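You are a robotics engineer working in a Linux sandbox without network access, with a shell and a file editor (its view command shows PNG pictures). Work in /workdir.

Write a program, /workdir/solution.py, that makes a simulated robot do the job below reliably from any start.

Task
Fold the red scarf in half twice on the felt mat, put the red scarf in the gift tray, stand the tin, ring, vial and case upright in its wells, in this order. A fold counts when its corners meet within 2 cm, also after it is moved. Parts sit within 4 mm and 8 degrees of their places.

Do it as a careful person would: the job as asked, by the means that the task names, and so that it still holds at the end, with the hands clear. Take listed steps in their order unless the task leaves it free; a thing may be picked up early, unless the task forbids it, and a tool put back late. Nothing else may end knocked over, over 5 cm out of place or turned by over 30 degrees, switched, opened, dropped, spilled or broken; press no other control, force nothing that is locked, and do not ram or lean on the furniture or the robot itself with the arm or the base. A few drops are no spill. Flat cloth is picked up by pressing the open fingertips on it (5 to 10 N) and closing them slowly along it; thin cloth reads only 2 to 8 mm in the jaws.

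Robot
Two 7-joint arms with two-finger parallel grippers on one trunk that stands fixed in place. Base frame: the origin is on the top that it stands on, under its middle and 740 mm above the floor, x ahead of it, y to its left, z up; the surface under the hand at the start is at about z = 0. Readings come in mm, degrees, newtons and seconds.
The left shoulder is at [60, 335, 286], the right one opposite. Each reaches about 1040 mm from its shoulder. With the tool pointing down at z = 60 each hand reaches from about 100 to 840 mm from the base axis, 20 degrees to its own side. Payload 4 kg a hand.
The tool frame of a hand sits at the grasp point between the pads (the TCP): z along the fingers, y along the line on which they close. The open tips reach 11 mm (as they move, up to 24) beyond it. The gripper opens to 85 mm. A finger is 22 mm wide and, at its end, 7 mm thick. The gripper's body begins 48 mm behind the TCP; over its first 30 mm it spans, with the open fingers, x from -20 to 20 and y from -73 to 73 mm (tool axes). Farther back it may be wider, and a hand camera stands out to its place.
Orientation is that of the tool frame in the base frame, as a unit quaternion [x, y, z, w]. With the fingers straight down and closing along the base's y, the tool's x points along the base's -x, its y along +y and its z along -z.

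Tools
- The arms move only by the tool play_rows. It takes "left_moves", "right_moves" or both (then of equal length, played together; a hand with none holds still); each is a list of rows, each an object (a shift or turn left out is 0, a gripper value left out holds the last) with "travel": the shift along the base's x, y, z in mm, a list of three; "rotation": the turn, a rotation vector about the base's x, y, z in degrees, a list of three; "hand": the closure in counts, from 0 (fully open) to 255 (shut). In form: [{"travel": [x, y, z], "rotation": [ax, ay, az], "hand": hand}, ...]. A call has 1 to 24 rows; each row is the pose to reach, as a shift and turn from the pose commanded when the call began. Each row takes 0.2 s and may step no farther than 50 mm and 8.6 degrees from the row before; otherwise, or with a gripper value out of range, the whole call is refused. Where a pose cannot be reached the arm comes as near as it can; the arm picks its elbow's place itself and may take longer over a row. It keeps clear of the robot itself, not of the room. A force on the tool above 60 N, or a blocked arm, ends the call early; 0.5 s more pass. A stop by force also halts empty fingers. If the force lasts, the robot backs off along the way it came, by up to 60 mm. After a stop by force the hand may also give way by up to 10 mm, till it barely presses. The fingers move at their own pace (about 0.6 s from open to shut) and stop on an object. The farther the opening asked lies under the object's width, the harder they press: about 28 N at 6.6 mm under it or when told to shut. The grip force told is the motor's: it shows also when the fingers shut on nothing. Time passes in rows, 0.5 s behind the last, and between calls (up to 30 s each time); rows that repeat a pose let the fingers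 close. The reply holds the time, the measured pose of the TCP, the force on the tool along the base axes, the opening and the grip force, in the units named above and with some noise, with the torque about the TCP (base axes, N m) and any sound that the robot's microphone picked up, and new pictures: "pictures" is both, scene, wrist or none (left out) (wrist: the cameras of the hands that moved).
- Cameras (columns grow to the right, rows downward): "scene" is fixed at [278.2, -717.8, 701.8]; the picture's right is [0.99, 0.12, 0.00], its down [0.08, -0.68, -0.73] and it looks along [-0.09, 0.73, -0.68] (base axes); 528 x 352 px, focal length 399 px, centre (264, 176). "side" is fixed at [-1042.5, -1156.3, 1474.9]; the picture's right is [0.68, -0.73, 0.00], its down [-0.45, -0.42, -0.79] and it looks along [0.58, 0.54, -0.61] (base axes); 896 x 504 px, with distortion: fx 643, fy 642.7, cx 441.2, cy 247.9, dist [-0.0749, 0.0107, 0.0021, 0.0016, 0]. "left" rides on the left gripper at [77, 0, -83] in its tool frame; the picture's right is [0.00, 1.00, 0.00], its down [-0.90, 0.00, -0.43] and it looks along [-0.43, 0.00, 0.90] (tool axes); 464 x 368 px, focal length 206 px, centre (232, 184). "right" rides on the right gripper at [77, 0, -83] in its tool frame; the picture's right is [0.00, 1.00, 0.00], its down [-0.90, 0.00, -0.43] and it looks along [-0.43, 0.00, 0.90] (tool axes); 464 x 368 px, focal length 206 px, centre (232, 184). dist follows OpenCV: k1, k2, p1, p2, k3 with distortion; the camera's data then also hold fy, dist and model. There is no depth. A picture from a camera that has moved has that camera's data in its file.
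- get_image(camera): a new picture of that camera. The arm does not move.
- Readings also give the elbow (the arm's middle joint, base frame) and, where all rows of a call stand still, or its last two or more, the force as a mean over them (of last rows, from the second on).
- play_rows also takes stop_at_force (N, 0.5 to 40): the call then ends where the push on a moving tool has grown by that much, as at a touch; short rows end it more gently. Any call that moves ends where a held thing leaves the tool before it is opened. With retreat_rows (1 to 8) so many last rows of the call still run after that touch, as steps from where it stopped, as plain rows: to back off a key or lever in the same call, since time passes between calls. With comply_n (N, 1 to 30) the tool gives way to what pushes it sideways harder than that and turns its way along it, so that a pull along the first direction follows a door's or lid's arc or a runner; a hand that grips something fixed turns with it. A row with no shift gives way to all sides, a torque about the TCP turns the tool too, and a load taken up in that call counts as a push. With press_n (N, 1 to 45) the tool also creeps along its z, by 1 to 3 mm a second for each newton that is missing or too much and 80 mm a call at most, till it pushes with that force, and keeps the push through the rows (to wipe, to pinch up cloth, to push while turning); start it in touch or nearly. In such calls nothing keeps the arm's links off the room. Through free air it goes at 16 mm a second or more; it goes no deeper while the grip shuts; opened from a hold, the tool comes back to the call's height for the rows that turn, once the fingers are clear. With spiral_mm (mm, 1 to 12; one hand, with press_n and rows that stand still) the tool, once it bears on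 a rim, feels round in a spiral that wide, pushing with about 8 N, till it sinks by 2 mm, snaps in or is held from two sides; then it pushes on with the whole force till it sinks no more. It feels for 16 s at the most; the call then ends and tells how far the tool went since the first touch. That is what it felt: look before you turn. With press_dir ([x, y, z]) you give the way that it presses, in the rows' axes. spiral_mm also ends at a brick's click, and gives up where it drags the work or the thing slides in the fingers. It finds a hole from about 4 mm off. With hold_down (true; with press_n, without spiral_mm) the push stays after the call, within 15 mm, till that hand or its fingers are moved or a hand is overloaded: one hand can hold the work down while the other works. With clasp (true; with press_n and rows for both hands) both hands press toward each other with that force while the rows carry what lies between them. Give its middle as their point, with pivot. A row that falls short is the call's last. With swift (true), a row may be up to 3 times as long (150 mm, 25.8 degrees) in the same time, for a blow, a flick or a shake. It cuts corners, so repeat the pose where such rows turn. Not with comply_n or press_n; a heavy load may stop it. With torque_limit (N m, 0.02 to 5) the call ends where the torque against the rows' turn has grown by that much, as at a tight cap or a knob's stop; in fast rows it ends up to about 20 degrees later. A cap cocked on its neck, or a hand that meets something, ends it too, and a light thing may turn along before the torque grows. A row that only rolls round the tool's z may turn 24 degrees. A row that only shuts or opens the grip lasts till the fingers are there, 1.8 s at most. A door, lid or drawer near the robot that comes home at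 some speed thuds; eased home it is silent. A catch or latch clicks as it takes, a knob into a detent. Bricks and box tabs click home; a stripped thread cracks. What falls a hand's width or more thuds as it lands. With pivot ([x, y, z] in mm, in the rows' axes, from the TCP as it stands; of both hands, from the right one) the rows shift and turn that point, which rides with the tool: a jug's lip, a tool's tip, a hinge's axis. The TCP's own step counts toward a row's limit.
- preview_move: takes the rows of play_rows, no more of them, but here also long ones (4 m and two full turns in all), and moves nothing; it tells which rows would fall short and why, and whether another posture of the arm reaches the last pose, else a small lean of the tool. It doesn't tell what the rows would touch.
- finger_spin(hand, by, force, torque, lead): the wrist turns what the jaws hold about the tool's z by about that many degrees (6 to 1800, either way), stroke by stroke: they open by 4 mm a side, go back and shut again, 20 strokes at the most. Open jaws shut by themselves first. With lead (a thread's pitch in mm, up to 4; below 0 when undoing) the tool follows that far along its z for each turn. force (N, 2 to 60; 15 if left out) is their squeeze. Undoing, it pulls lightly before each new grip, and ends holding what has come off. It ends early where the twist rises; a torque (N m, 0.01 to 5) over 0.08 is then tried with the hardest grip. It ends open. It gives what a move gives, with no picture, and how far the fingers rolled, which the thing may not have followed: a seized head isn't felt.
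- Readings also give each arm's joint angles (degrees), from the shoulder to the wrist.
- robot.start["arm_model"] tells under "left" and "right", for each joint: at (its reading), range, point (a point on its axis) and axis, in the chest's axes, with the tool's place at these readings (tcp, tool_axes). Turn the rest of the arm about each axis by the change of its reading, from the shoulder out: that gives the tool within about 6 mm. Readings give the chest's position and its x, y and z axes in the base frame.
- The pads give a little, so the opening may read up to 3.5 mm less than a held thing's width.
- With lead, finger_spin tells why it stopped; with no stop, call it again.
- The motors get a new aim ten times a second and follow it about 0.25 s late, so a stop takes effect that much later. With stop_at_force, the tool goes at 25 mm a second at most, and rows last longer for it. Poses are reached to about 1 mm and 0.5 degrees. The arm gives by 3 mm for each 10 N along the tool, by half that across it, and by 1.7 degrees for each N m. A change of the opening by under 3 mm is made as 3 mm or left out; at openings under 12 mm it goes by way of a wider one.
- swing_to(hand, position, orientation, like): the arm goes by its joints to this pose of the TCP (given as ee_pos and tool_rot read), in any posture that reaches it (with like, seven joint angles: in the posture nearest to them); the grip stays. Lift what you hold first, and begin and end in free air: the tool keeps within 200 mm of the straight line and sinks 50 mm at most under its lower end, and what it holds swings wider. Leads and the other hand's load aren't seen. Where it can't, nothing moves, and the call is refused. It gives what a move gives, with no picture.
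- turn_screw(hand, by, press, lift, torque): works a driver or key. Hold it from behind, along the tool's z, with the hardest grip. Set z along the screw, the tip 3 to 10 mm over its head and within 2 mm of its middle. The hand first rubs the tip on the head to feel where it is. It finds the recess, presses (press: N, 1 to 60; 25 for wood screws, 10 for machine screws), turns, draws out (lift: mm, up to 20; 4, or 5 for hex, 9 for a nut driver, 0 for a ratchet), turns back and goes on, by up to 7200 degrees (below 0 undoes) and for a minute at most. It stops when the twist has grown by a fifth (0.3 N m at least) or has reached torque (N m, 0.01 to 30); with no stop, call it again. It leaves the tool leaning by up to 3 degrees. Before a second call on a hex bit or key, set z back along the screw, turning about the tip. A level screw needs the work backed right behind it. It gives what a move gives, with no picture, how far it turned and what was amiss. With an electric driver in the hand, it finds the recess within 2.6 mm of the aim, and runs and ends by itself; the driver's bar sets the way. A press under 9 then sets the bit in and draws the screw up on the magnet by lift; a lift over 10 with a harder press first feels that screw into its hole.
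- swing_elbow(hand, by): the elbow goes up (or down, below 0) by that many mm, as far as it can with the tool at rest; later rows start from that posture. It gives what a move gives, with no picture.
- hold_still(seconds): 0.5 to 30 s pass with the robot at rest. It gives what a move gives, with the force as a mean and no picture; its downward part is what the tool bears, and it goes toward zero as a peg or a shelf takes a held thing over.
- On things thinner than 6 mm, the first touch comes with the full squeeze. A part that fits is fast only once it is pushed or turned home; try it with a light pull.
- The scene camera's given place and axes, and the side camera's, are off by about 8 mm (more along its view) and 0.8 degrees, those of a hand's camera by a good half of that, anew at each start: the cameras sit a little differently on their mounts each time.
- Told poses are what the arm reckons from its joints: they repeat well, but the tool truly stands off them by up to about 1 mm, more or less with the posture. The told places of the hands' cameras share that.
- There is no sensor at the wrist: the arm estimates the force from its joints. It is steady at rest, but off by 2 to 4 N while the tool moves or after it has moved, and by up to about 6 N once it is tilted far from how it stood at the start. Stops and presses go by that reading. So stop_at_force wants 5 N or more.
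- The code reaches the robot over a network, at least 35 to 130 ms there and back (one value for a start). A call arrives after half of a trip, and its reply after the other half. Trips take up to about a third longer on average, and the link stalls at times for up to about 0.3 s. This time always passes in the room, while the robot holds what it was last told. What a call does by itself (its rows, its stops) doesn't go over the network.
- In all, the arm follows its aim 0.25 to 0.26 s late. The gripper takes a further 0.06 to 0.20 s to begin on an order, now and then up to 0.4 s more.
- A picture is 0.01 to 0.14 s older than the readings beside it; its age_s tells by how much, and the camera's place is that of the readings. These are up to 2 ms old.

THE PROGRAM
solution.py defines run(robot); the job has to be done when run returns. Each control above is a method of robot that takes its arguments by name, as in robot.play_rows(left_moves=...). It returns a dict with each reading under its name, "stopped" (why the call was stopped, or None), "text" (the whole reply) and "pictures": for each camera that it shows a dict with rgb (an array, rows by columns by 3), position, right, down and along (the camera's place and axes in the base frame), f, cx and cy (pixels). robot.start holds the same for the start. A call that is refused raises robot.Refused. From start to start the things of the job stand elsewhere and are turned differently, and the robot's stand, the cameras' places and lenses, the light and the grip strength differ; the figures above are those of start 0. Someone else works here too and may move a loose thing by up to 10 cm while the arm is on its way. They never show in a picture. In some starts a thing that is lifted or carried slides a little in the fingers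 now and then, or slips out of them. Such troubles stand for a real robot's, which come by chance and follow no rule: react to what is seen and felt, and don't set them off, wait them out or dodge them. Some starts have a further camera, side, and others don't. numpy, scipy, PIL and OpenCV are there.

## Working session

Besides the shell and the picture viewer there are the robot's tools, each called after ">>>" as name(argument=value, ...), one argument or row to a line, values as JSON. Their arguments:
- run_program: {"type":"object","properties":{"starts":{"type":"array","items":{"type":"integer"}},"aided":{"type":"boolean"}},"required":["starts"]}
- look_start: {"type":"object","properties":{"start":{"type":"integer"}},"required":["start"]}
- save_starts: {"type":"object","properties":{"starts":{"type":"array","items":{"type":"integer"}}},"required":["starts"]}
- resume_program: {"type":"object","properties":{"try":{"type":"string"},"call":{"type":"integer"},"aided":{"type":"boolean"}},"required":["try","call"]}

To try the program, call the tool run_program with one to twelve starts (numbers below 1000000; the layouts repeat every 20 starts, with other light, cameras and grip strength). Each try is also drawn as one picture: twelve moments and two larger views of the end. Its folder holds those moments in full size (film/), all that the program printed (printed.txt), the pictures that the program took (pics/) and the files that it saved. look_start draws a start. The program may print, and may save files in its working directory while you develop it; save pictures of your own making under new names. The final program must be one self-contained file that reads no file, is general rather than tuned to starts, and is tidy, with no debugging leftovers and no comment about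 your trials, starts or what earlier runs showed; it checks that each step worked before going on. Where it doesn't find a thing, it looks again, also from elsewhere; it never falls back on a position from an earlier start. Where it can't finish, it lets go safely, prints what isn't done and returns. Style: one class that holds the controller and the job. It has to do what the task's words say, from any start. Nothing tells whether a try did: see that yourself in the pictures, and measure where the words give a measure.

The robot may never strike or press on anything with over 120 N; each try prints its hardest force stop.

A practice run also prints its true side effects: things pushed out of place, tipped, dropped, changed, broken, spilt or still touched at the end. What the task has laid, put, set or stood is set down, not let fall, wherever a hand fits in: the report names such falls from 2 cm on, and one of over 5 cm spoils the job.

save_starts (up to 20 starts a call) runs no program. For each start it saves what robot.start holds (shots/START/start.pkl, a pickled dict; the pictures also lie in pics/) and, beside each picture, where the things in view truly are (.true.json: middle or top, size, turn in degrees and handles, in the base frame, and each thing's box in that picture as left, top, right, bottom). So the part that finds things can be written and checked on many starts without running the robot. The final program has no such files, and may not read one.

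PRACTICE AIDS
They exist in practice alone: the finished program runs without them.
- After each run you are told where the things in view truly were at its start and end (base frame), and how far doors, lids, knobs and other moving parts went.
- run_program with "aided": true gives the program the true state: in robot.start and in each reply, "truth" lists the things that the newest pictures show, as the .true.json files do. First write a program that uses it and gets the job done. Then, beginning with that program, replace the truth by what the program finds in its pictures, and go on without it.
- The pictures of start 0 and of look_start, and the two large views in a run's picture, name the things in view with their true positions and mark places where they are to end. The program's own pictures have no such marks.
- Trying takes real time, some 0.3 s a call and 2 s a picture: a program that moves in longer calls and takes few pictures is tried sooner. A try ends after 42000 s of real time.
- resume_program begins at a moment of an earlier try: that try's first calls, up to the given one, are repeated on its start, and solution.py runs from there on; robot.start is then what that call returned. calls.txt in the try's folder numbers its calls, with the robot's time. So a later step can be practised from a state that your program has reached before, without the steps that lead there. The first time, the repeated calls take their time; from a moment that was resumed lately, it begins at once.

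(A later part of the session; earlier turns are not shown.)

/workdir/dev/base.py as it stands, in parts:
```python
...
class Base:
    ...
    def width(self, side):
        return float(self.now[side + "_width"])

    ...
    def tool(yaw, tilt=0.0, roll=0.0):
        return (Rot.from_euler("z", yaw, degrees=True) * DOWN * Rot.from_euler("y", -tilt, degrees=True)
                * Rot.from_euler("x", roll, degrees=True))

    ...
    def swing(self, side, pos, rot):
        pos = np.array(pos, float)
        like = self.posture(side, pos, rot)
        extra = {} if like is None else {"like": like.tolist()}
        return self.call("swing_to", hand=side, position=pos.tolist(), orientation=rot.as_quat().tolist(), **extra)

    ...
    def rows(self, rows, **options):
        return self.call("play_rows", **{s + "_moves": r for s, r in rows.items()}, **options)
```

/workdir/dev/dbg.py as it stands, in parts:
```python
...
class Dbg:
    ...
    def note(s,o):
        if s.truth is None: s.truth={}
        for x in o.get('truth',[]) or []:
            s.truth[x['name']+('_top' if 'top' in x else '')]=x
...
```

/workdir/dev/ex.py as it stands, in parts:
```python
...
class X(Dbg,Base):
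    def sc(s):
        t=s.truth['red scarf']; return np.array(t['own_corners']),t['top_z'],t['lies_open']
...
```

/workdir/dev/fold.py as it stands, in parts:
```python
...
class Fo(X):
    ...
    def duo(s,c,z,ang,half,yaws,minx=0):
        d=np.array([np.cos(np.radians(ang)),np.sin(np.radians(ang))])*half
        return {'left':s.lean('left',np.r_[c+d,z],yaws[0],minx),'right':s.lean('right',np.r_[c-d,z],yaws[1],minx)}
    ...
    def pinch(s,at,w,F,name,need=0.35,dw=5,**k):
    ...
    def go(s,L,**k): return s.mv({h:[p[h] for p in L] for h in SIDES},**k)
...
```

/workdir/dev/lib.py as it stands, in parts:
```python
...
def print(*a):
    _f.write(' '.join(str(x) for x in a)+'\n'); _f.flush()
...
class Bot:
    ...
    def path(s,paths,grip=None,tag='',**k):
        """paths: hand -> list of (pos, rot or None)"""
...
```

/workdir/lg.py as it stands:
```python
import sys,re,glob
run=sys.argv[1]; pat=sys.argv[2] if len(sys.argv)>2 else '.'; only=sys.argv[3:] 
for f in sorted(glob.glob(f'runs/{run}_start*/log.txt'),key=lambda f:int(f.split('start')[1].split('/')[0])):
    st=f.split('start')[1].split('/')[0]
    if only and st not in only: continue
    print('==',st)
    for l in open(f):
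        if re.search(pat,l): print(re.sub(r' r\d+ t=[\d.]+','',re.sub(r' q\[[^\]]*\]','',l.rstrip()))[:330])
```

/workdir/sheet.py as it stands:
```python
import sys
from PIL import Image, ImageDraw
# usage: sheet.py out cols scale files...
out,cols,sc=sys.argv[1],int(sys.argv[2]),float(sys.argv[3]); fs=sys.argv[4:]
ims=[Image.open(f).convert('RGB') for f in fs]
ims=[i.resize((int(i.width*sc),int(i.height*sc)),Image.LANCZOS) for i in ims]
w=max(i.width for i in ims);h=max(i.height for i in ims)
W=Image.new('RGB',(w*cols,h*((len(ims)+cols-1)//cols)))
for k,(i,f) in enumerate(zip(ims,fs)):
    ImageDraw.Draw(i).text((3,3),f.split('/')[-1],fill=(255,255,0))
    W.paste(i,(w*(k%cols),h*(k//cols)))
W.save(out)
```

>>> run_program(
  starts=[0,20,40,60,80,100,120,140,162,184,209,232],
  aided=true,
)

```text
start 0: the program ran to its end; ended at 130 s after 54 calls; force stops 0; side effects: none; picture: runs/017_start0/film.png
truly, at the start (base frame, mm): red scarf middle [400.0, 353.0, 3.0], its own corners [[220.0, 533.0, 3.0], [220.0, 173.0, 3.0], [580.0, 173.0, 3.0], [580.0, 533.0, 3.0]], 100% lying open; felt mat top [460.0, 373.0, 3.0], turned 90.0 degrees; gift tray top [292.0, -37.0, 4.0], turned 90.0 degrees; hair pin tin middle [81.0, -224.0, 13.0], turned -163.0 degrees; wooden scarf ring middle [187.0, -309.0, 13.0], turned 4.0 degrees; glitter vial middle [101.0, -143.0, 21.0], turned -26.0 degrees; brooch case middle [392.0, -306.0, 15.0], turned -133.0 degrees; small wicker basket middle [504.0, -78.0, 20.0], turned -91.0 degrees; gift tray middle [292.0, -77.0, 15.0], turned -90.0 degrees; bare hair stick middle [232.0, -446.0, 22.0], turned -90.0 degrees
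truly, at the end (base frame, mm): red scarf middle [337.0, 2.0, 12.0], its own corners [[256.0, 24.0, 41.0], [273.0, 114.0, 37.0], [267.0, -96.0, 6.0], [272.0, -99.0, 4.0]], 21% lying open; felt mat top [460.0, 373.0, 3.0], turned 90.0 degrees; gift tray top [299.0, -36.0, 4.0], turned 89.0 degrees; hair pin tin middle [81.0, -224.0, 13.0], turned -163.0 degrees; wooden scarf ring middle [187.0, -309.0, 13.0], turned 4.0 degrees; glitter vial middle [101.0, -143.0, 21.0], turned -26.0 degrees; brooch case middle [392.0, -306.0, 15.0], turned -133.0 degrees; gift tray middle [298.0, -76.0, 15.0], turned -91.0 degrees; small wicker basket middle [504.0, -78.0, 20.0], turned -91.0 degrees; bare hair stick middle [232.0, -446.0, 22.0], turned -90.0 degrees; bare hair stick middle [232.0, -484.0, 22.0], turned -90.0 degrees; stick rest middle [210.0, -485.0, 11.0], turned -90.0 degrees

start 20: the program ran to its end; ended at 103 s after 38 calls; force stops 0; side effects: none; picture: runs/017_start20/film.png
truly, at the start (base frame, mm): red scarf middle [400.0, 353.0, 3.0], its own corners [[220.0, 533.0, 3.0], [220.0, 173.0, 3.0], [580.0, 173.0, 3.0], [580.0, 533.0, 3.0]], 100% lying open; felt mat top [460.0, 373.0, 3.0], turned 90.0 degrees; gift tray top [292.0, -38.0, 4.0], turned 90.0 degrees; hair pin tin middle [81.0, -224.0, 13.0], turned -163.0 degrees; wooden scarf ring middle [187.0, -309.0, 13.0], turned 4.0 degrees; glitter vial middle [101.0, -143.0, 21.0], turned -26.0 degrees; brooch case middle [392.0, -306.0, 15.0], turned -133.0 degrees; small wicker basket middle [504.0, -79.0, 20.0], turned -91.0 degrees; gift tray middle [292.0, -78.0, 15.0], turned -90.0 degrees; hair stick pattern card middle [619.0, -645.0, 133.0], turned -90.0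 degrees; bare hair stick middle [232.0, -447.0, 22.0], turned -90.0 degrees; bare hair stick middle [232.0, -485.0, 22.0], turned -90.0 degrees
truly, at the end (base frame, mm): red scarf middle [340.0, -36.0, 11.0], its own corners [[284.0, -129.0, 4.0], [267.0, -96.0, 6.0], [268.0, -116.0, 5.0], [282.0, -123.0, 6.0]], 18% lying open; felt mat top [460.0, 373.0, 3.0], turned 90.0 degrees; gift tray top [299.0, -37.0, 4.0], turned 90.0 degrees; hair pin tin middle [81.0, -224.0, 13.0], turned -163.0 degrees; wooden scarf ring middle [187.0, -309.0, 13.0], turned 4.0 degrees; glitter vial middle [101.0, -143.0, 21.0], turned -26.0 degrees; brooch case middle [392.0, -306.0, 15.0], turned -133.0 degrees; gift tray middle [299.0, -77.0, 15.0], turned -90.0 degrees; small wicker basket middle [504.0, -79.0, 20.0], turned -91.0 degrees; bare hair stick middle [232.0, -447.0, 22.0], turned -90.0 degrees; bare hair stick middle [232.0, -485.0, 22.0], turned -90.0 degrees; stick rest middle [210.0, -485.0, 11.0], turned -90.0 degrees

start 40: the program ran to its end; ended at 90 s after 31 calls; force stops 0; side effects: none; picture: runs/017_start40/film.png
truly, at the start (base frame, mm): red scarf middle [400.0, 353.0, 3.0], its own corners [[220.0, 533.0, 3.0], [220.0, 173.0, 3.0], [580.0, 173.0, 3.0], [580.0, 533.0, 3.0]], 100% lying open; felt mat top [460.0, 373.0, 3.0], turned 90.0 degrees; gift tray top [292.0, -37.0, 4.0], turned 90.0 degrees; hair pin tin middle [81.0, -224.0, 13.0], turned -163.0 degrees; wooden scarf ring middle [187.0, -309.0, 13.0], turned 4.0 degrees; glitter vial middle [101.0, -143.0, 21.0], turned -26.0 degrees; brooch case middle [392.0, -306.0, 15.0], turned -133.0 degrees; small wicker basket middle [504.0, -78.0, 20.0],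 turned -91.0 degrees; gift tray middle [292.0, -77.0, 15.0], turned -90.0 degrees
truly, at the end (base frame, mm): red scarf middle [333.0, -13.0, 13.0], its own corners [[244.0, -27.0, 4.0], [229.0, -36.0, 4.0], [247.0, -90.0, 4.0], [270.0, -104.0, 4.0]], 21% lying open; felt mat top [460.0, 373.0, 3.0], turned 90.0 degrees; gift tray top [300.0, -36.0, 4.0], turned 89.0 degrees; hair pin tin middle [81.0, -224.0, 13.0], turned -163.0 degrees; wooden scarf ring middle [187.0, -309.0, 13.0], turned 4.0 degrees; glitter vial middle [101.0, -143.0, 21.0], turned -26.0 degrees; brooch case middle [392.0, -306.0, 15.0], turned -133.0 degrees; gift tray middle [299.0, -76.0, 15.0], turned -91.0 degrees; small wicker basket middle [504.0, -78.0, 20.0], turned -91.0 degrees; bare hair stick middle [232.0, -446.0, 22.0], turned -90.0 degrees; bare hair stick middle [232.0, -484.0, 22.0], turned -90.0 degrees; stick rest middle [210.0, -485.0, 11.0], turned -90.0 degrees

start 60: the program ran to its end; ended at 94 s after 32 calls; force stops 0; side effects: none; picture: runs/017_start60/film.png
truly, at the start (base frame, mm): red scarf middle [400.0, 353.0, 3.0], its own corners [[220.0, 533.0, 3.0], [220.0, 173.0, 3.0], [580.0, 173.0, 3.0], [580.0, 533.0, 3.0]], 100% lying open; felt mat top [460.0, 373.0, 3.0], turned 90.0 degrees; gift tray top [292.0, -38.0, 4.0], turned 90.0 degrees; hair pin tin middle [81.0, -224.0, 13.0], turned -163.0 degrees; wooden scarf ring middle [187.0, -309.0, 13.0], turned 4.0 degrees; glitter vial middle [101.0, -143.0, 21.0], turned -26.0 degrees; brooch case middle [392.0, -306.0, 15.0], turned -133.0 degrees; small wicker basket middle [504.0, -79.0, 20.0], turned -91.0 degrees; gift tray middle [292.0, -78.0, 15.0], turned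 -90.0 degrees; hair stick pattern card middle [619.0, -645.0, 133.0], turned -90.0 degrees; bare hair stick middle [232.0, -447.0, 22.0], turned -90.0 degrees; bare hair stick middle [232.0, -485.0, 22.0], turned -90.0 degrees; stick rest middle [210.0, -485.0, 11.0], turned -90.0 degrees
truly, at the end (base frame, mm): red scarf middle [319.0, 1.0, 16.0], its own corners [[280.0, 71.0, 4.0], [245.0, 69.0, 38.0], [251.0, -123.0, 4.0], [260.0, -115.0, 4.0]], 24% lying open; felt mat top [460.0, 373.0, 3.0], turned 90.0 degrees; gift tray top [301.0, -36.0, 4.0], turned 89.0 degrees; hair pin tin middle [81.0, -224.0, 13.0], turned -163.0 degrees; wooden scarf ring middle [187.0, -309.0, 13.0], turned 4.0 degrees; glitter vial middle [101.0, -143.0, 21.0], turned -26.0 degrees; brooch case middle [392.0, -306.0, 15.0], turned -133.0 degrees; gift tray middle [300.0, -76.0, 15.0], turned -91.0 degrees; small wicker basket middle [504.0, -79.0, 20.0], turned -91.0 degrees; bare hair stick middle [232.0, -447.0, 22.0], turned -90.0 degrees; bare hair stick middle [232.0, -485.0, 22.0], turned -90.0 degrees; stick rest middle [210.0, -485.0, 11.0], turned -90.0 degrees

start 80: the program ran to its end; ended at 91 s after 31 calls; force stops 0; side effects: none; picture: runs/017_start80/film.png
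truly, at the start (base frame, mm): red scarf middle [400.0, 353.0, 3.0], its own corners [[220.0, 533.0, 3.0], [220.0, 173.0, 3.0], [580.0, 173.0, 3.0], [580.0, 533.0, 3.0]], 100% lying open; felt mat top [460.0, 373.0, 3.0], turned 90.0 degrees; gift tray top [292.0, -37.0, 4.0], turned 90.0 degrees; hair pin tin middle [81.0, -224.0, 13.0], turned -163.0 degrees; wooden scarf ring middle [187.0, -309.0, 13.0], turned 4.0 degrees; glitter vial middle [101.0, -143.0, 21.0], turned -26.0 degrees; brooch case middle [392.0, -306.0, 15.0], turned -133.0 degrees; small wicker basket middle [504.0, -78.0, 20.0], turned -91.0 degrees; gift tray middle [292.0, -77.0, 15.0], turned -90.0 degrees; bare hair stick middle [232.0, -446.0, 22.0], turned -90.0 degrees
truly, at the end (base frame, mm): red scarf middle [315.0, -5.0, 18.0], its own corners [[265.0, 38.0, 27.0], [231.0, 61.0, 65.0], [281.0, -105.0, 5.0], [292.0, -94.0, 18.0]], 23% lying open; felt mat top [460.0, 373.0, 3.0], turned 90.0 degrees; gift tray top [300.0, -37.0, 4.0], turned 90.0 degrees; hair pin tin middle [81.0, -224.0, 13.0], turned -163.0 degrees; wooden scarf ring middle [187.0, -309.0, 13.0], turned 4.0 degrees; glitter vial middle [101.0, -143.0, 21.0], turned -26.0 degrees; brooch case middle [392.0, -306.0, 15.0], turned -133.0 degrees; gift tray middle [299.0, -77.0, 15.0], turned -90.0 degrees; small wicker basket middle [504.0, -78.0, 20.0], turned -91.0 degrees; bare hair stick middle [232.0, -446.0, 22.0], turned -90.0 degrees; bare hair stick middle [232.0, -484.0, 22.0], turned -90.0 degrees; stick rest middle [210.0, -485.0, 11.0], turned -90.0 degrees

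start 100: the program ran to its end; ended at 104 s after 46 calls; force stops 0; side effects: none; picture: runs/017_start100/film.png
truly, at the start (base frame, mm): red scarf middle [400.0, 353.0, 3.0], its own corners [[220.0, 533.0, 3.0], [220.0, 173.0, 3.0], [580.0, 173.0, 3.0], [580.0, 533.0, 3.0]], 100% lying open; felt mat top [460.0, 373.0, 3.0], turned 90.0 degrees; gift tray top [292.0, -37.0, 4.0], turned 90.0 degrees; hair pin tin middle [81.0, -224.0, 13.0], turned -163.0 degrees; wooden scarf ring middle [187.0, -309.0, 13.0], turned 4.0 degrees; glitter vial middle [101.0, -143.0, 21.0], turned -26.0 degrees; brooch case middle [392.0, -306.0, 15.0], turned -133.0 degrees; small wicker basket middle [504.0, -78.0, 20.0], turned -91.0 degrees; gift tray middle [292.0, -77.0, 15.0], turned -90.0 degrees
truly, at the end (base frame, mm): red scarf middle [292.0, 267.0, 43.0], its own corners [[305.0, 362.0, 17.0], [276.0, 331.0, 3.0], [286.0, 184.0, 3.0], [305.0, 182.0, 3.0]], 16% lying open; felt mat top [460.0, 373.0, 3.0], turned 90.0 degrees; gift tray top [292.0, -37.0, 4.0], turned 90.0 degrees; hair pin tin middle [81.0, -224.0, 13.0], turned -163.0 degrees; wooden scarf ring middle [187.0, -309.0, 13.0], turned 4.0 degrees; glitter vial middle [101.0, -143.0, 21.0], turned -26.0 degrees; brooch case middle [392.0, -306.0, 15.0], turned -133.0 degrees; small wicker basket middle [504.0, -78.0, 20.0], turned -91.0 degrees; gift tray middle [292.0, -77.0, 15.0], turned -90.0 degrees

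start 120: the program ran to its end; ended at 102 s after 38 calls; force stops 0; side effects: none; picture: runs/017_start120/film.png
truly, at the start (base frame, mm): red scarf middle [400.0, 353.0, 3.0], its own corners [[220.0, 533.0, 3.0], [220.0, 173.0, 3.0], [580.0, 173.0, 3.0], [580.0, 533.0, 3.0]], 100% lying open; felt mat top [460.0, 373.0, 3.0], turned 90.0 degrees; gift tray top [292.0, -37.0, 4.0], turned 90.0 degrees; hair pin tin middle [81.0, -224.0, 13.0], turned -163.0 degrees; wooden scarf ring middle [187.0, -309.0, 13.0], turned 4.0 degrees; glitter vial middle [101.0, -143.0, 21.0], turned -26.0 degrees; brooch case middle [392.0, -306.0, 15.0], turned -133.0 degrees; small wicker basket middle [504.0, -78.0, 20.0], turned -91.0 degrees; gift tray middle [292.0, -77.0, 15.0], turned -90.0 degrees; bare hair stick middle [232.0, -446.0, 22.0], turned -90.0 degrees
truly, at the end (base frame, mm): red scarf middle [313.0, -9.0, 17.0], its own corners [[263.0, 21.0, 4.0], [241.0, 51.0, 46.0], [273.0, -137.0, 4.0], [279.0, -100.0, 19.0]], 24% lying open; felt mat top [460.0, 373.0, 3.0], turned 90.0 degrees; gift tray top [299.0, -37.0, 4.0], turned 90.0 degrees; hair pin tin middle [81.0, -224.0, 13.0], turned -163.0 degrees; wooden scarf ring middle [187.0, -309.0, 13.0], turned 4.0 degrees; glitter vial middle [101.0, -143.0, 21.0], turned -26.0 degrees; brooch case middle [392.0, -306.0, 15.0], turned -133.0 degrees; gift tray middle [299.0, -77.0, 15.0], turned -90.0 degrees; small wicker basket middle [504.0, -78.0, 20.0], turned -91.0 degrees; bare hair stick middle [232.0, -446.0, 22.0], turned -90.0 degrees; bare hair stick middle [232.0, -484.0, 22.0], turned -90.0 degrees; stick rest middle [210.0, -485.0, 11.0], turned -90.0 degrees

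start 140: the program ran to its end; ended at 128 s after 57 calls; force stops 0; side effects: none; picture: runs/017_start140/film.png
truly, at the start (base frame, mm): red scarf middle [400.0, 353.0, 3.0], its own corners [[220.0, 533.0, 3.0], [220.0, 173.0, 3.0], [580.0, 173.0, 3.0], [580.0, 533.0, 3.0]], 100% lying open; felt mat top [460.0, 373.0, 3.0], turned 90.0 degrees; gift tray top [292.0, -37.0, 4.0], turned 90.0 degrees; hair pin tin middle [81.0, -224.0, 13.0], turned -163.0 degrees; wooden scarf ring middle [187.0, -309.0, 13.0], turned 4.0 degrees; glitter vial middle [101.0, -143.0, 21.0], turned -26.0 degrees; brooch case middle [392.0, -306.0, 15.0], turned -133.0 degrees; small wicker basket middle [504.0, -78.0, 20.0], turned -91.0 degrees; gift tray middle [292.0, -77.0, 15.0], turned -90.0 degrees; bare hair stick middle [232.0, -446.0, 22.0], turned -90.0 degrees
truly, at the end (base frame, mm): red scarf middle [470.0, 316.0, 20.0], its own corners [[630.0, 329.0, 3.0], [418.0, 386.0, 3.0], [461.0, 318.0, 3.0], [554.0, 272.0, 3.0]], 25% lying open; felt mat top [460.0, 373.0, 3.0], turned 90.0 degrees; gift tray top [292.0, -37.0, 4.0], turned 90.0 degrees; hair pin tin middle [81.0, -224.0, 13.0], turned -163.0 degrees; wooden scarf ring middle [187.0, -309.0, 13.0], turned 4.0 degrees; glitter vial middle [101.0, -143.0, 21.0], turned -26.0 degrees; brooch case middle [392.0, -306.0, 15.0], turned -133.0 degrees; small wicker basket middle [504.0, -78.0, 20.0], turned -91.0 degrees

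start 162: the program ran to its end; ended at 118 s after 45 calls; force stops 0; side effects: neckerchief is still touched; picture: runs/017_start162/film.png
truly, at the start (base frame, mm): red scarf middle [400.0, 153.0, 3.0], its own corners [[220.0, 333.0, 3.0], [220.0, -27.0, 3.0], [580.0, -27.0, 3.0], [580.0, 333.0, 3.0]], 100% lying open; felt mat top [460.0, 173.0, 3.0], turned 90.0 degrees; gift tray top [292.0, -238.0, 4.0], turned 90.0 degrees; hair pin tin middle [545.0, -533.0, 13.0], turned -57.0 degrees; wooden scarf ring middle [162.0, -542.0, 13.0], turned -142.0 degrees; glitter vial middle [369.0, -502.0, 21.0], turned 82.0 degrees; brooch case middle [301.0, -531.0, 15.0], turned -171.0 degrees; bare hair stick middle [232.0, -647.0, 22.0], turned -90.0 degrees; hair stick pattern card middle [619.0, -845.0, 133.0], turned -90.0 degrees; bare hair stick middle [232.0, -685.0, 22.0], turned -90.0 degrees; bare hair stick middle [232.0, -723.0, 22.0], turned -90.0 degrees; stick rest middle [210.0, -685.0, 11.0], turned -90.0 degrees; small wicker basket middle [531.0, -291.0, 20.0], turned -88.0 degrees; pearl bead middle [260.0, -830.0, 11.0], turned -90.0 degrees; gift tray middle [292.0, -278.0, 15.0], turned -90.0 degrees
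truly, at the end (base frame, mm): red scarf middle [317.0, 53.0, 12.0], its own corners [[278.0, 177.0, 3.0], [255.0, 43.0, 30.0], [214.0, 43.0, 28.0], [487.0, 5.0, 6.0]], 30% lying open; felt mat top [460.0, 173.0, 3.0], turned 90.0 degrees; gift tray top [292.0, -238.0, 4.0], turned 90.0 degrees; hair pin tin middle [545.0, -533.0, 13.0], turned -57.0 degrees; wooden scarf ring middle [162.0, -542.0, 13.0], turned -142.0 degrees; glitter vial middle [369.0, -502.0, 21.0], turned 82.0 degrees; brooch case middle [301.0, -531.0, 15.0], turned -171.0 degrees; gift tray middle [292.0, -278.0, 15.0], turned -90.0 degrees; folded teal t-shirt middle [345.0, 568.0, 31.0], turned -89.0 degrees; folded teal t-shirt middle [355.0, 572.0, 10.0], turned -91.0 degrees

start 184: the program ran to its end; ended at 118 s after 56 calls; force stops 0; side effects: neckerchief is still touched; picture: runs/017_start184/film.png
truly, at the start (base frame, mm): red scarf middle [400.0, 53.0, 3.0], its own corners [[220.0, 233.0, 3.0], [220.0, -127.0, 3.0], [580.0, -127.0, 3.0], [580.0, 233.0, 3.0]], 100% lying open; felt mat top [460.0, 73.0, 3.0], turned 90.0 degrees; gift tray top [292.0, -338.0, 4.0], turned 90.0 degrees; hair pin tin middle [565.0, -610.0, 13.0], turned 148.0 degrees; wooden scarf ring middle [143.0, -638.0, 13.0], turned 179.0 degrees; glitter vial middle [202.0, -559.0, 21.0], turned -104.0 degrees; brooch case middle [487.0, -625.0, 15.0], turned 161.0 degrees; bare hair stick middle [232.0, -785.0, 22.0], turned -90.0 degrees; bare hair stick middle [232.0, -747.0, 22.0], turned -90.0 degrees; bare hair stick middle [232.0, -823.0, 22.0], turned -90.0 degrees; stick rest middle [210.0, -785.0, 11.0], turned -90.0 degrees; pearl bead middle [210.0,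 -930.0, 11.0], turned -90.0 degrees; pearl bead middle [260.0, -930.0, 11.0], turned -90.0 degrees; spacer bead middle [160.0, -930.0, 8.0], turned -90.0 degrees; bead tray middle [210.0, -1030.0, 5.0], turned -90.0 degrees; small wicker basket middle [498.0, -391.0, 20.0], turned -91.0 degrees
truly, at the end (base frame, mm): red scarf middle [403.0, 106.0, 11.0], its own corners [[333.0, 137.0, 3.0], [312.0, 186.0, 15.0], [355.0, -25.0, 3.0], [364.0, 4.0, 3.0]], 26% lying open; felt mat top [460.0, 73.0, 3.0], turned 90.0 degrees; gift tray top [292.0, -338.0, 4.0], turned 90.0 degrees; hair pin tin middle [565.0, -610.0, 13.0], turned 148.0 degrees; wooden scarf ring middle [143.0, -638.0, 13.0], turned 179.0 degrees; glitter vial middle [202.0, -559.0, 21.0], turned -104.0 degrees; brooch case middle [487.0, -625.0, 15.0], turned 161.0 degrees; folded teal t-shirt middle [345.0, 468.0, 31.0], turned -89.0 degrees; folded teal t-shirt middle [355.0, 472.0, 10.0], turned -91.0 degrees; small wicker basket middle [498.0, -391.0, 20.0], turned -91.0 degrees

start 209: the program ran to its end; ended at 102 s after 32 calls; force stops 0; side effects: none; picture: runs/017_start209/film.png
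truly, at the start (base frame, mm): red scarf middle [350.0, -97.0, 3.0], its own corners [[170.0, 83.0, 3.0], [170.0, -277.0, 3.0], [530.0, -277.0, 3.0], [530.0, 83.0, 3.0]], 100% lying open; felt mat top [410.0, -77.0, 3.0], turned 90.0 degrees; gift tray top [242.0, -487.0, 4.0], turned 90.0 degrees; hair pin tin middle [11.0, -748.0, 13.0], turned 102.0 degrees; wooden scarf ring middle [230.0, -786.0, 13.0], turned 177.0 degrees; glitter vial middle [86.0, -677.0, 21.0], turned -39.0 degrees; brooch case middle [464.0, -746.0, 15.0], turned -91.0 degrees; small wicker basket middle [462.0, -536.0, 20.0], turned -96.0 degrees; gift tray middle [242.0, -527.0, 15.0], turned -90.0 degrees
truly, at the end (base frame, mm): red scarf middle [297.0, -484.0, 14.0], its own corners [[231.0, -553.0, 4.0], [228.0, -548.0, 5.0], [210.0, -561.0, 4.0], [238.0, -556.0, 5.0]], 18% lying open; felt mat top [410.0, -77.0, 3.0], turned 90.0 degrees; gift tray top [249.0, -487.0, 4.0], turned 90.0 degrees; hair pin tin middle [11.0, -748.0, 13.0], turned 102.0 degrees; wooden scarf ring middle [230.0, -786.0, 13.0], turned 177.0 degrees; glitter vial middle [86.0, -677.0, 21.0], turned -39.0 degrees; brooch case middle [464.0, -746.0, 15.0], turned -91.0 degrees; gift tray middle [249.0, -527.0, 15.0], turned -90.0 degrees; small wicker basket middle [462.0, -536.0, 20.0], turned -96.0 degrees; bare hair stick middle [182.0, -896.0, 22.0], turned -90.0 degrees; bare hair stick middle [182.0, -934.0, 22.0], turned -90.0 degrees; stick rest middle [160.0, -935.0, 11.0], turned -90.0 degrees

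start 232: the program ran to its end; ended at 106 s after 33 calls; force stops 0; side effects: none; picture: runs/017_start232/film.png
truly, at the start (base frame, mm): red scarf middle [350.0, 3.0, 3.0], its own corners [[170.0, 183.0, 3.0], [170.0, -177.0, 3.0], [530.0, -177.0, 3.0], [530.0, 183.0, 3.0]], 100% lying open; felt mat top [410.0, 23.0, 3.0], turned 90.0 degrees; gift tray top [242.0, -387.0, 4.0], turned 90.0 degrees; hair pin tin middle [75.0, -614.0, 13.0], turned 163.0 degrees; wooden scarf ring middle [369.0, -690.0, 13.0], turned 30.0 degrees; glitter vial middle [469.0, -695.0, 21.0], turned -77.0 degrees; brooch case middle [290.0, -664.0, 15.0], turned -11.0 degrees; bare hair stick middle [182.0, -796.0, 22.0], turned -90.0 degrees; bare hair stick middle [182.0, -834.0, 22.0], turned -90.0 degrees; stick rest middle [160.0, -835.0, 11.0], turned -90.0 degrees; bare hair stick middle [182.0, -872.0, 22.0], turned -90.0 degrees; gift tray middle [242.0, -427.0, 15.0], turned -90.0 degrees
truly, at the end (base frame, mm): red scarf middle [279.0, -361.0, 15.0], its own corners [[190.0, -330.0, 4.0], [187.0, -340.0, 6.0], [201.0, -462.0, 5.0], [255.0, -463.0, 4.0]], 23% lying open; felt mat top [410.0, 23.0, 3.0], turned 90.0 degrees; gift tray top [249.0, -386.0, 4.0], turned 89.0 degrees; hair pin tin middle [75.0, -614.0, 13.0], turned 163.0 degrees; wooden scarf ring middle [369.0, -690.0, 13.0], turned 30.0 degrees; glitter vial middle [469.0, -695.0, 21.0], turned -77.0 degrees; brooch case middle [290.0, -664.0, 15.0], turned -11.0 degrees; gift tray middle [248.0, -426.0, 15.0], turned -91.0 degrees; small wicker basket middle [457.0, -438.0, 20.0], turned -92.0 degrees; bare hair stick middle [182.0, -796.0, 22.0], turned -90.0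 degrees; bare hair stick middle [182.0, -834.0, 22.0], turned -90.0 degrees; stick rest middle [160.0, -835.0, 11.0], turned -90.0 degrees
```

```bash
cd /workdir; python3 lg.py 017 '^PAR|^P |^R (fold1|lay2|fold2|pinch3|tray|corners)|REFUSED' | cut -c1-150; grep -c 'out of reach' runs/017*/log.txt | grep -v ':0'
```

```text
== 0
PAR 10 12 33 12 25
P f1 w 33 F 12 {'left': [(0.0, 5), (1.6, 12)], 'right': [(0.0, 5), (1.6, 12)]}
R fold1 [15,4] [15,-3] top 10 op 0.45 W 22.4 21.6
P f2 w 33 F 25 {'left': [(0.0, 25), (0.0, 23), (2.0, 23)], 'right': [(0.0, 25), (2.0, 23)]}
R lay2 [[-7,46],[4,128],[3,-88],[1,-86]] z [39,23,3,3] max 217 top 39 op 0.23 W 2.0 1.6
R fold2 [[-8,47],[4,130],[1,-92],[2,-85]] z [39,23,3,3] max 223 top 39 op 0.24 W 26.0 25.6
P f3 w 55 F 8 {'left': [(2.0, 39)], 'right': [(1.6, 39)]}
R pinch3 [[-12,45],[6,133],[4,-92],[2,-87]] z [39,19,3,3] max 226 top 39 op 0.22 W 2.0 1.6
R tray [[-11,38],[6,128],[0,-82],[5,-85]] z [41,37,6,4] max 216 top 54 op 0.21 W 18.0 17.6
R corners-bay [-25,23]
== 20
PAR 14 12 48 8 15
P f1 w 33 F 12 {'left': [(1.6, 11)], 'right': [(0.0, 11), (1.6, 20)]}
R fold1 [14,0] [15,11] top 18 op 0.46 W 21.6 21.6
P f2 w 48 F 15 {'left': [(2.0, 22)], 'right': [(2.0, 22)]}
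R lay2 [[11,-12],[-9,18],[-14,2],[12,-8]] z [3,7,7,3] max 36 top 31 op 0.2 W 2.0 2.0
R fold2 [[11,-12],[-8,19],[-15,2],[12,-8]] z [3,6,8,3] max 36 top 29 op 0.21 W 26.0 26.0
P f3 w 55 F 8 {'left': [(2.0, 29)], 'right': [(2.0, 29)]}
R pinch3 [[8,-12],[-8,17],[-10,1],[10,-7]] z [3,8,6,3] max 34 top 28 op 0.18 W 2.0 2.0
R tray [[9,-13],[-8,20],[-7,0],[7,-7]] z [4,6,5,6] max 37 top 29 op 0.18 W 18.0 18.0
R corners-bay [-17,-79]
== 40
PAR 10 30 68 3 9
P f1 w 33 F 30 {'left': [(2.0, 17)], 'right': [(2.0, 17)]}
R fold1 [14,5] [15,-11] top 21 op 0.49 W 22.0 21.6
P f2 w 68 F 9 {'left': [(2.3, 36)], 'right': [(1.6, 36)]}
R lay2 [[-23,38],[4,27],[0,-29],[18,-37]] z [3,3,6,3] max 85 top 46 op 0.22 W 2.3 1.6
R fold2 [[-22,38],[4,27],[0,-28],[18,-37]] z [3,3,6,3] max 85 top 39 op 0.23 W 26.4 25.6
P f3 w 55 F 8 {'left': [(2.3, 42)], 'right': [(1.6, 42)]}
R pinch3 [[-23,38],[4,26],[0,-28],[18,-37]] z [3,3,6,3] max 85 top 41 op 0.2 W 2.3 1.6
R tray [[-4,37],[-18,28],[0,-26],[22,-40]] z [4,4,4,4] max 81 top 41 op 0.21 W 18.5 17.6
R corners-bay [-44,-27]
== 60
PAR 14 30 33 12 25
P f1 w 33 F 30 {'left': [(2.1, 13)], 'right': [(2.1, 13)]}
R fold1 [14,7] [14,-3] top 17 op 0.49 W 22.1 21.6
P f2 w 33 F 25 {'left': [(1.6, 21)], 'right': [(1.3, 21)]}
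R lay2 [[9,62],[-17,109],[-1,-88],[8,-84]] z [3,12,3,3] max 198 top 56 op 0.27 W 1.6 0.8
R fold2 [[10,63],[-18,109],[-2,-90],[10,-83]] z [3,10,3,3] max 200 top 49 op 0.28 W 25.5 26.0
P f3 w 55 F 8 {'left': [(1.6, 49)], 'right': [(1.6, 49)]}
R pinch3 [[8,64],[-18,110],[0,-90],[10,-84]] z [3,12,3,3] max 201 top 48 op 0.26 W 1.6 1.6
R tray [[21,96],[-14,94],[-8,-98],[1,-90]] z [4,38,4,4] max 196 top 83 op 0.24 W 17.7 17.7
R corners-bay [-33,12]
== 80
PAR 10 12 48 8 15
P f1 w 33 F 12 {'left': [(1.5, 16)], 'right': [(1.5, 16)]}
R fold1 [13,1] [5,13] top 23 op 0.49 W 21.6 21.6
P f2 w 48 F 15 {'left': [(1.5, 30)], 'right': [(2.0, 30)]}
R lay2 [[-18,59],[-33,91],[18,-74],[33,-76]] z [3,49,8,5] max 185 top 76 op 0.26 W 1.5 2.0
R fold2 [[-16,60],[-35,92],[19,-76],[33,-76]] z [3,47,8,8] max 185 top 74 op 0.27 W 25.6 26.0
P f3 w 55 F 8 {'left': [(1.5, 72)], 'right': [(2.0, 72)]}
R pinch3 [[-17,61],[-27,93],[15,-77],[30,-78]] z [3,52,8,8] max 186 top 70 op 0.25 W 1.5 2.0
R tray [[-2,63],[-36,86],[14,-80],[25,-69]] z [27,65,5,18] max 183 top 83 op 0.23 W 17.6 18.1
R corners-bay [-25,12]
== 100
PAR 14 12 68 3 9
P f1 w 33 F 12 {'left': [(0.0, 3), (1.9, 19)], 'right': [(0.0, 3), (1.6, 19)]}
R fold1 [25,0] [25,-13] top 19 op 0.46 W 22.1 21.8
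P f2 w 68 F 9 {'left': [(1.9, 21)], 'right': [(1.9, 21)]}
R lay2 [[22,97],[-14,72],[-16,-81],[8,-89]] z [4,6,54,71] max 198 top 220 op 0.11 W 1.9 1.9
R fold2 [[12,97],[-17,66],[-7,-81],[12,-83]] z [17,3,3,3] max 181 top 113 op 0.16 W 25.9 25.9
P f3 w 55 F 8 {'left': [(0.0, 113), (0.0, 113), (0.0, 113)], 'right': [(0.0, 113), (0.0, 113), (0.0, 113)]}
== 120
PAR 10 30 33 12 25
P f1 w 33 F 30 {'left': [(1.5, 17)], 'right': [(1.5, 17)]}
R fold1 [57,-19] [9,9] top 27 op 0.48 W 21.6 21.6
P f2 w 33 F 25 {'left': [(0.9, 31)], 'right': [(1.2, 31)]}
R lay2 [[-16,55],[-26,102],[6,-92],[34,-66]] z [5,12,22,18] max 197 top 57 op 0.28 W 0.9 0.9
R fold2 [[-14,54],[-25,104],[5,-92],[33,-66]] z [4,10,21,18] max 198 top 54 op 0.28 W 26.1 26.1
P f3 w 55 F 8 {'left': [(0.0, 59), (0.9, 62)], 'right': [(1.5, 59)]}
R pinch3 [[-16,53],[-18,108],[8,-92],[27,-68]] z [4,14,14,19] max 202 top 62 op 0.25 W 0.9 1.5
R tray [[-1,62],[-23,92],[9,-96],[15,-59]] z [4,46,4,19] max 195 top 92 op 0.24 W 18.3 17.7
R corners-bay [-28,-4]
== 140
PAR 14 30 48 8 15
P f1 w 33 F 30 {'left': [(2.1, 11)], 'right': [(0.9, 11)]}
R fold1 [112,25] [-64,154] top 49 op 0.31 W 21.9 21.9
P f2 w 48 F 15 {'left': [(0.0, 49), (0.0, 49), (2.1, 49)], 'right': [(0.0, 49), (1.2, 49)]}
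R lay2 [[122,-54],[-100,52],[-85,12],[62,-9]] z [76,109,3,97] max 248 top 189 op 0.13 W 1.5 1.2
R fold2 [[114,3],[-98,60],[-55,-8],[38,-54]] z [3,3,3,3] max 220 top 57 op 0.25 W 25.5 26.1
P f3 w 55 F 8 {'left': [(0.0, 57), (0.0, 57), (0.0, 57)], 'right': [(0.0, 57), (0.0, 57), (0.0, 57)]}
== 162
PAR 10 12 68 3 9
P f1 w 33 F 12 {'left': [(0.0, 3), (0.0, 5), (7.7, 5)], 'right': [(0.0, 3), (0.0, 5), (1.7, 5)]}
R fold1 [-210,172] [40,1] top 77 op 0.3 W 22.1 22.1
P f2 w 68 F 9 {'left': [(0.0, 77), (0.0, 77), (0.0, 46)], 'right': [(0.0, 77), (0.0, 77), (0.7, 46)]}
== 184
PAR 14 12 33 12 25
P f1 w 33 F 12 {'left': [(1.7, 13)], 'right': [(0.0, 13), (1.7, 25)]}
R fold1 [14,4] [15,11] top 25 op 0.47 W 22.0 21.5
P f2 w 33 F 25 {'left': [(0.0, 28), (0.9, 39)], 'right': [(0.0, 28), (1.7, 39)]}
R lay2 [[-4,60],[-32,108],[10,-96],[26,-72]] z [3,15,20,3] max 209 top 54 op 0.25 W 0.9 1.7
R fold2 [[-4,61],[-30,109],[8,-97],[26,-72]] z [3,15,13,3] max 209 top 56 op 0.26 W 26.1 25.5
P f3 w 55 F 8 {'left': [(0.0, 58), (0.0, 59), (0.0, 59)], 'right': [(0.0, 58), (0.0, 59), (1.2, 59)]}
== 209
PAR 10 30 48 8 15
P f1 w 33 F 30 {'left': [(1.9, 18)], 'right': [(1.6, 18)]}
R fold1 [7,3] [7,4] top 20 op 0.49 W 21.9 21.6
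P f2 w 48 F 15 {'left': [(1.9, 25)], 'right': [(1.9, 25)]}
R lay2 [[-4,1],[-10,2],[-9,-4],[23,0]] z [3,3,3,4] max 33 top 35 op 0.21 W 1.9 1.9
R fold2 [[-3,2],[-10,2],[-9,-4],[22,2]] z [3,3,4,3] max 32 top 29 op 0.21 W 25.9 25.9
P f3 w 55 F 8 {'left': [(1.9, 33)], 'right': [(1.9, 33)]}
R pinch3 [[-4,2],[-10,2],[-6,-6],[20,2]] z [3,4,4,3] max 31 top 33 op 0.18 W 1.9 1.9
R tray [[4,2],[1,6],[-17,-6],[11,-2]] z [4,5,4,5] max 28 top 49 op 0.18 W 18.1 18.1
R corners-bay [-15,-68]
== 232
PAR 14 30 68 3 9
P f1 w 33 F 30 {'left': [(2.0, 10)], 'right': [(1.6, 10)]}
R fold1 [15,9] [14,-3] top 18 op 0.5 W 22.0 21.6
P f2 w 68 F 9 {'left': [(4.0, 25)], 'right': [(1.6, 25)]}
R lay2 [[-22,51],[-19,46],[11,-48],[31,-48]] z [3,5,3,3] max 112 top 43 op 0.23 W 2.0 1.6
R fold2 [[-22,51],[-20,46],[11,-48],[31,-48]] z [3,4,3,3] max 112 top 44 op 0.24 W 26.0 25.6
P f3 w 55 F 8 {'left': [(2.0, 45)], 'right': [(1.6, 45)]}
R pinch3 [[-21,52],[-19,46],[13,-48],[28,-48]] z [3,5,3,3] max 111 top 47 op 0.21 W 2.0 1.6
R tray [[-18,69],[-21,59],[-7,-63],[47,-64]] z [4,6,5,4] max 148 top 55 op 0.23 W 18.0 17.6
R corners-bay [-34,-12]
runs/017_start100/log.txt:3
runs/017_start140/log.txt:9
runs/017_start162/log.txt:4
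runs/017_start184/log.txt:5
```

```bash
cd /workdir
cat > pred.py <<'EOF'
import re,glob,sys,numpy as np,json
def V(l,k): 
    m=re.search(' '+k+r'(\[[-\d,\[\]]*\])',l); return np.array(json.loads(m.group(1)),float) if m else None
def frame(a,b,p):
    u=(b-a)/np.linalg.norm(b-a); d=p-a; return abs(u[0]*d[1]-u[1]*d[0]),d@u
for run in sys.argv[1:]:
  for f in sorted(glob.glob(f'runs/{run}_start*/log.txt')):
    L=open(f).read().split('\n'); P={}; 
    for i,l in enumerate(L):
        if ' lift ]' in l: break
        for h in 'lr':
            if V(l,h) is not None: P[h]=V(l,h)[:2]
        if V(l,'S') is not None: C=V(l,'S')[:,:2]
    else: continue
    lay=[V(l,'S') for l in L if ' lay ]' in l]
    if not lay: continue
    D=lay[-1][:,:2]
    n=[frame(C[0],C[1],P['l']),frame(C[1],C[0],P['r'])]; fa=[frame(C[3],C[2],P['l']),frame(C[2],C[3],P['r'])]
    pr=np.array([[n[0][1]-fa[0][1],fa[0][0]-n[0][0]],[fa[1][1]-n[1][1],fa[1][0]-n[1][0]]])
    ac=np.array([D[0]-D[3],D[1]-D[2]])
    print(f.split('/')[1],'pred',pr.round().astype(int).tolist(),'act',ac.astype(int).tolist(),'res',(ac-pr).round().astype(int).tolist(),'half',round(n[0][0]),round(n[1][0]))
EOF
python3 pred.py 014 017
```

```text
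014_start260 pred [[2, -1], [1, 1]] act [[-1, 0], [1, 9]] res [[-3, 1], [0, 8]] half 111 110
014_start300 pred [[0, 3], [0, -1]] act [[6, 12], [7, 0]] res [[6, 9], [7, 1]] half 163 167
014_start320 pred [[1, 0], [1, 3]] act [[36, -29], [2, 11]] res [[35, -29], [1, 8]] half 163 158
014_start340 pred [[7, 1], [3, -1]] act [[6, 7], [2, 17]] res [[-1, 6], [-1, 18]] half 93 94
014_start360 pred [[1, 1], [2, -2]] act [[2, 3], [2, 4]] res [[1, 2], [0, 6]] half 164 166
014_start380 pred [[1, 1], [1, 0]] act [[2, -8], [-1, 9]] res [[1, -9], [-2, 9]] half 160 160
014_start420 pred [[1, -2], [1, 4]] act [[-7, -2], [-7, 20]] res [[-8, 0], [-8, 16]] half 165 162
014_start440 pred [[0, -5], [-2, -5]] act [[6, 34], [-1, 11]] res [[6, 39], [1, 16]] half 136 162
014_start460 pred [[4, -1], [2, -5]] act [[-83, 59], [32, -13]] res [[-87, 60], [30, -8]] half 121 152
017_start0 pred [[13, -1], [13, -3]] act [[15, 4], [15, -2]] res [[2, 5], [2, 1]] half 142 143
017_start100 pred [[19, 0], [19, -15]] act [[27, -4], [27, -12]] res [[8, -4], [8, 3]] half 142 145
017_start120 pred [[6, -1], [6, 0]] act [[60, -19], [10, 9]] res [[54, -18], [4, 9]] half 163 164
017_start140 pred [[9, -3], [8, 1]] act [[111, 25], [-64, 155]] res [[102, 28], [-72, 154]] half 165 162
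017_start162 pred [[23, 4], [21, -2]] act [[-209, 172], [42, 5]] res [[-232, 168], [21, 7]] half 123 126
017_start184 pred [[13, 12], [13, -2]] act [[18, 10], [19, 9]] res [[5, -2], [6, 11]] half 152 142
017_start20 pred [[16, -2], [16, 0]] act [[14, 1], [15, 14]] res [[-2, 3], [-1, 14]] half 162 142
017_start209 pred [[6, -3], [6, 3]] act [[9, 8], [9, 5]] res [[3, 11], [3, 2]] half 164 161
017_start232 pred [[9, -2], [9, 3]] act [[15, 9], [14, -3]] res [[6, 11], [5, -6]] half 164 162
017_start40 pred [[6, -2], [6, -9]] act [[15, 7], [15, -12]] res [[9, 9], [9, -3]] half 164 163
017_start60 pred [[8, -5], [8, -3]] act [[15, 7], [15, -1]] res [[7, 12], [7, 2]] half 166 165
017_start80 pred [[4, 0], [5, 1]] act [[14, 2], [6, 13]] res [[10, 2], [1, 12]] half 163 163
```

```bash
cd /workdir; python3 sheet.py /tmp/a.png 3 1 runs/017_start209/f1_left.png runs/017_start209/f1_right.png runs/017_start209/f2_left.png runs/017_start20/f1_left.png runs/017_start120/f1_left.png runs/017_start20/f2_right.png
```

```text
(no output)
```

View /tmp/a.png

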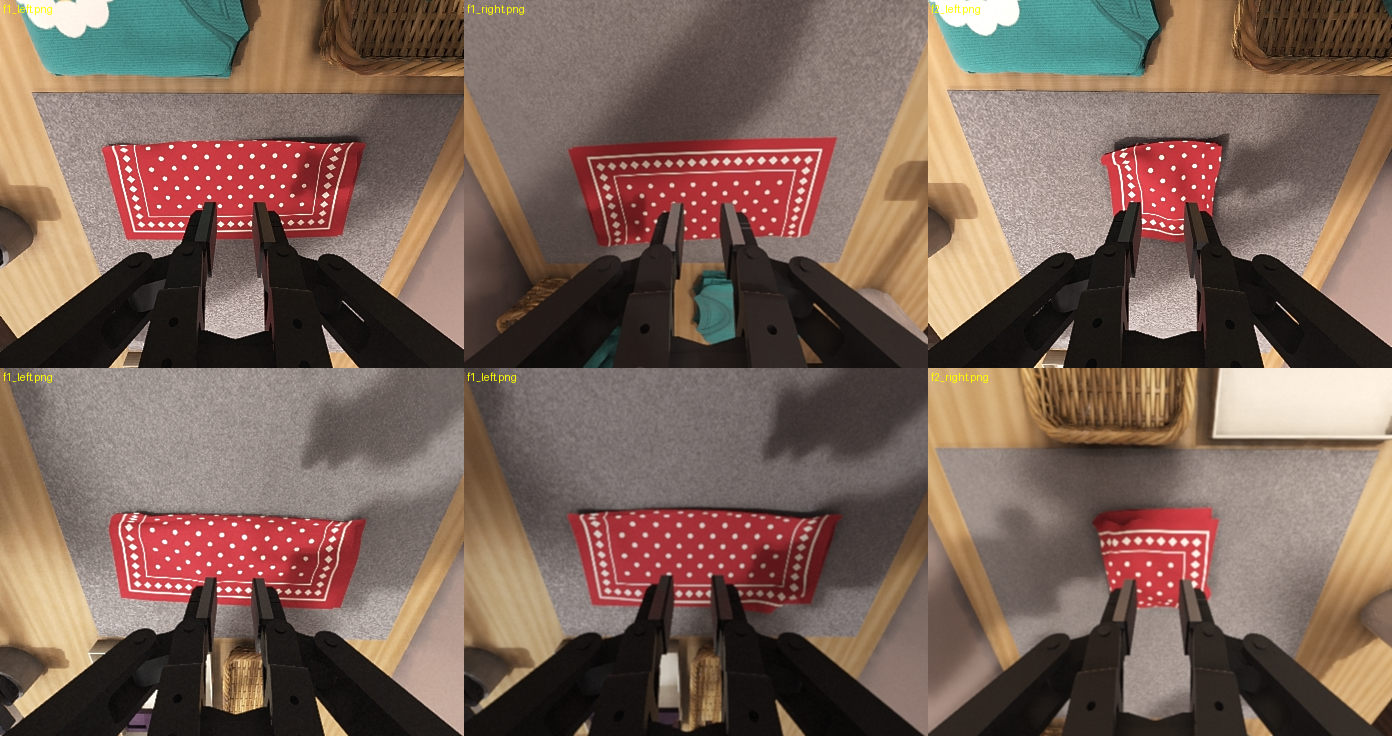

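```bash
cd /workdir
cat > solution.py <<'EOF'
import sys; sys.path.insert(0,'/workdir/dev')
from fold import *
PATHS={'A':((0,225),(15,200),(165,55),(200,40),(230,36)),
 'B':((0,215),(45,170),(125,165),(280,50),(310,36)),
 'C':((0,215),(65,145),(145,140),(270,48),(300,36)),
 'D':((0,215),(20,190),(290,45),(310,36))}
def run(robot):
    b=Fo(robot); b.note(robot.start); k=START//20%12
    th=(0,6)[k%2]; sq=k//2%2; log('PAR',th,sq)
    c=np.array(b.truth['red scarf']['centre'][:2]); H=161
    for h,sg in (('left',1),('right',-1)): b.swing(h,np.r_[c+[0,sg*H],150],b.tool(270+th))
    at={'left':(c+[0,H],270+th),'right':(c-[0,H],270+th)}
    for grp in ([['left'],['right']] if sq else [SIDES]):
        if not b.pinch({h:at[h] for h in grp},33,42,'f1',dw=0): return
    H-=2; Y=(270,270); y=c[1]-55
    b.tag='lift'; b.go([b.duo(c,100,90,H,Y),b.duo(np.r_[c[0],y],235,90,H,Y)]); log('R hang',ri(b.sc()[0]))
    for n in range(6):
        sg=1 if n%2==0 else -1; name='BCADBC'[(n//2+k//4)%4]; x0=430-sg*165
        b.tag='to'; b.go([b.duo(np.r_[b.pos('left')[0]-sg*-100*(n>0),y],170,90,H,Y)]*(n>0)+[b.duo(np.r_[x0,y],235,90,H,Y,265)])
        b.rows({h:[{}]*4 for h in SIDES})
        b.tag='lay'; b.go([b.duo(np.r_[x0+sg*x,y],z,90,H,Y,265) for x,z in PATHS[name]],step=25)
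        C=b.sc()[0]; log('R',name,sg,'long0',ri(-sg*np.array([C[0,0]-C[3,0],C[1,0]-C[2,0]])),'side',ri([C[0,1]-C[3,1],C[1,1]-C[2,1]]),'W',b.width('left'),b.width('right'))
EOF
sed -i 's/b.pos(.left.)\[0\]-sg\*-100\*(n>0)/b.pos("left")[0]+sg*60/' solution.py
```

```text
(no output)
```

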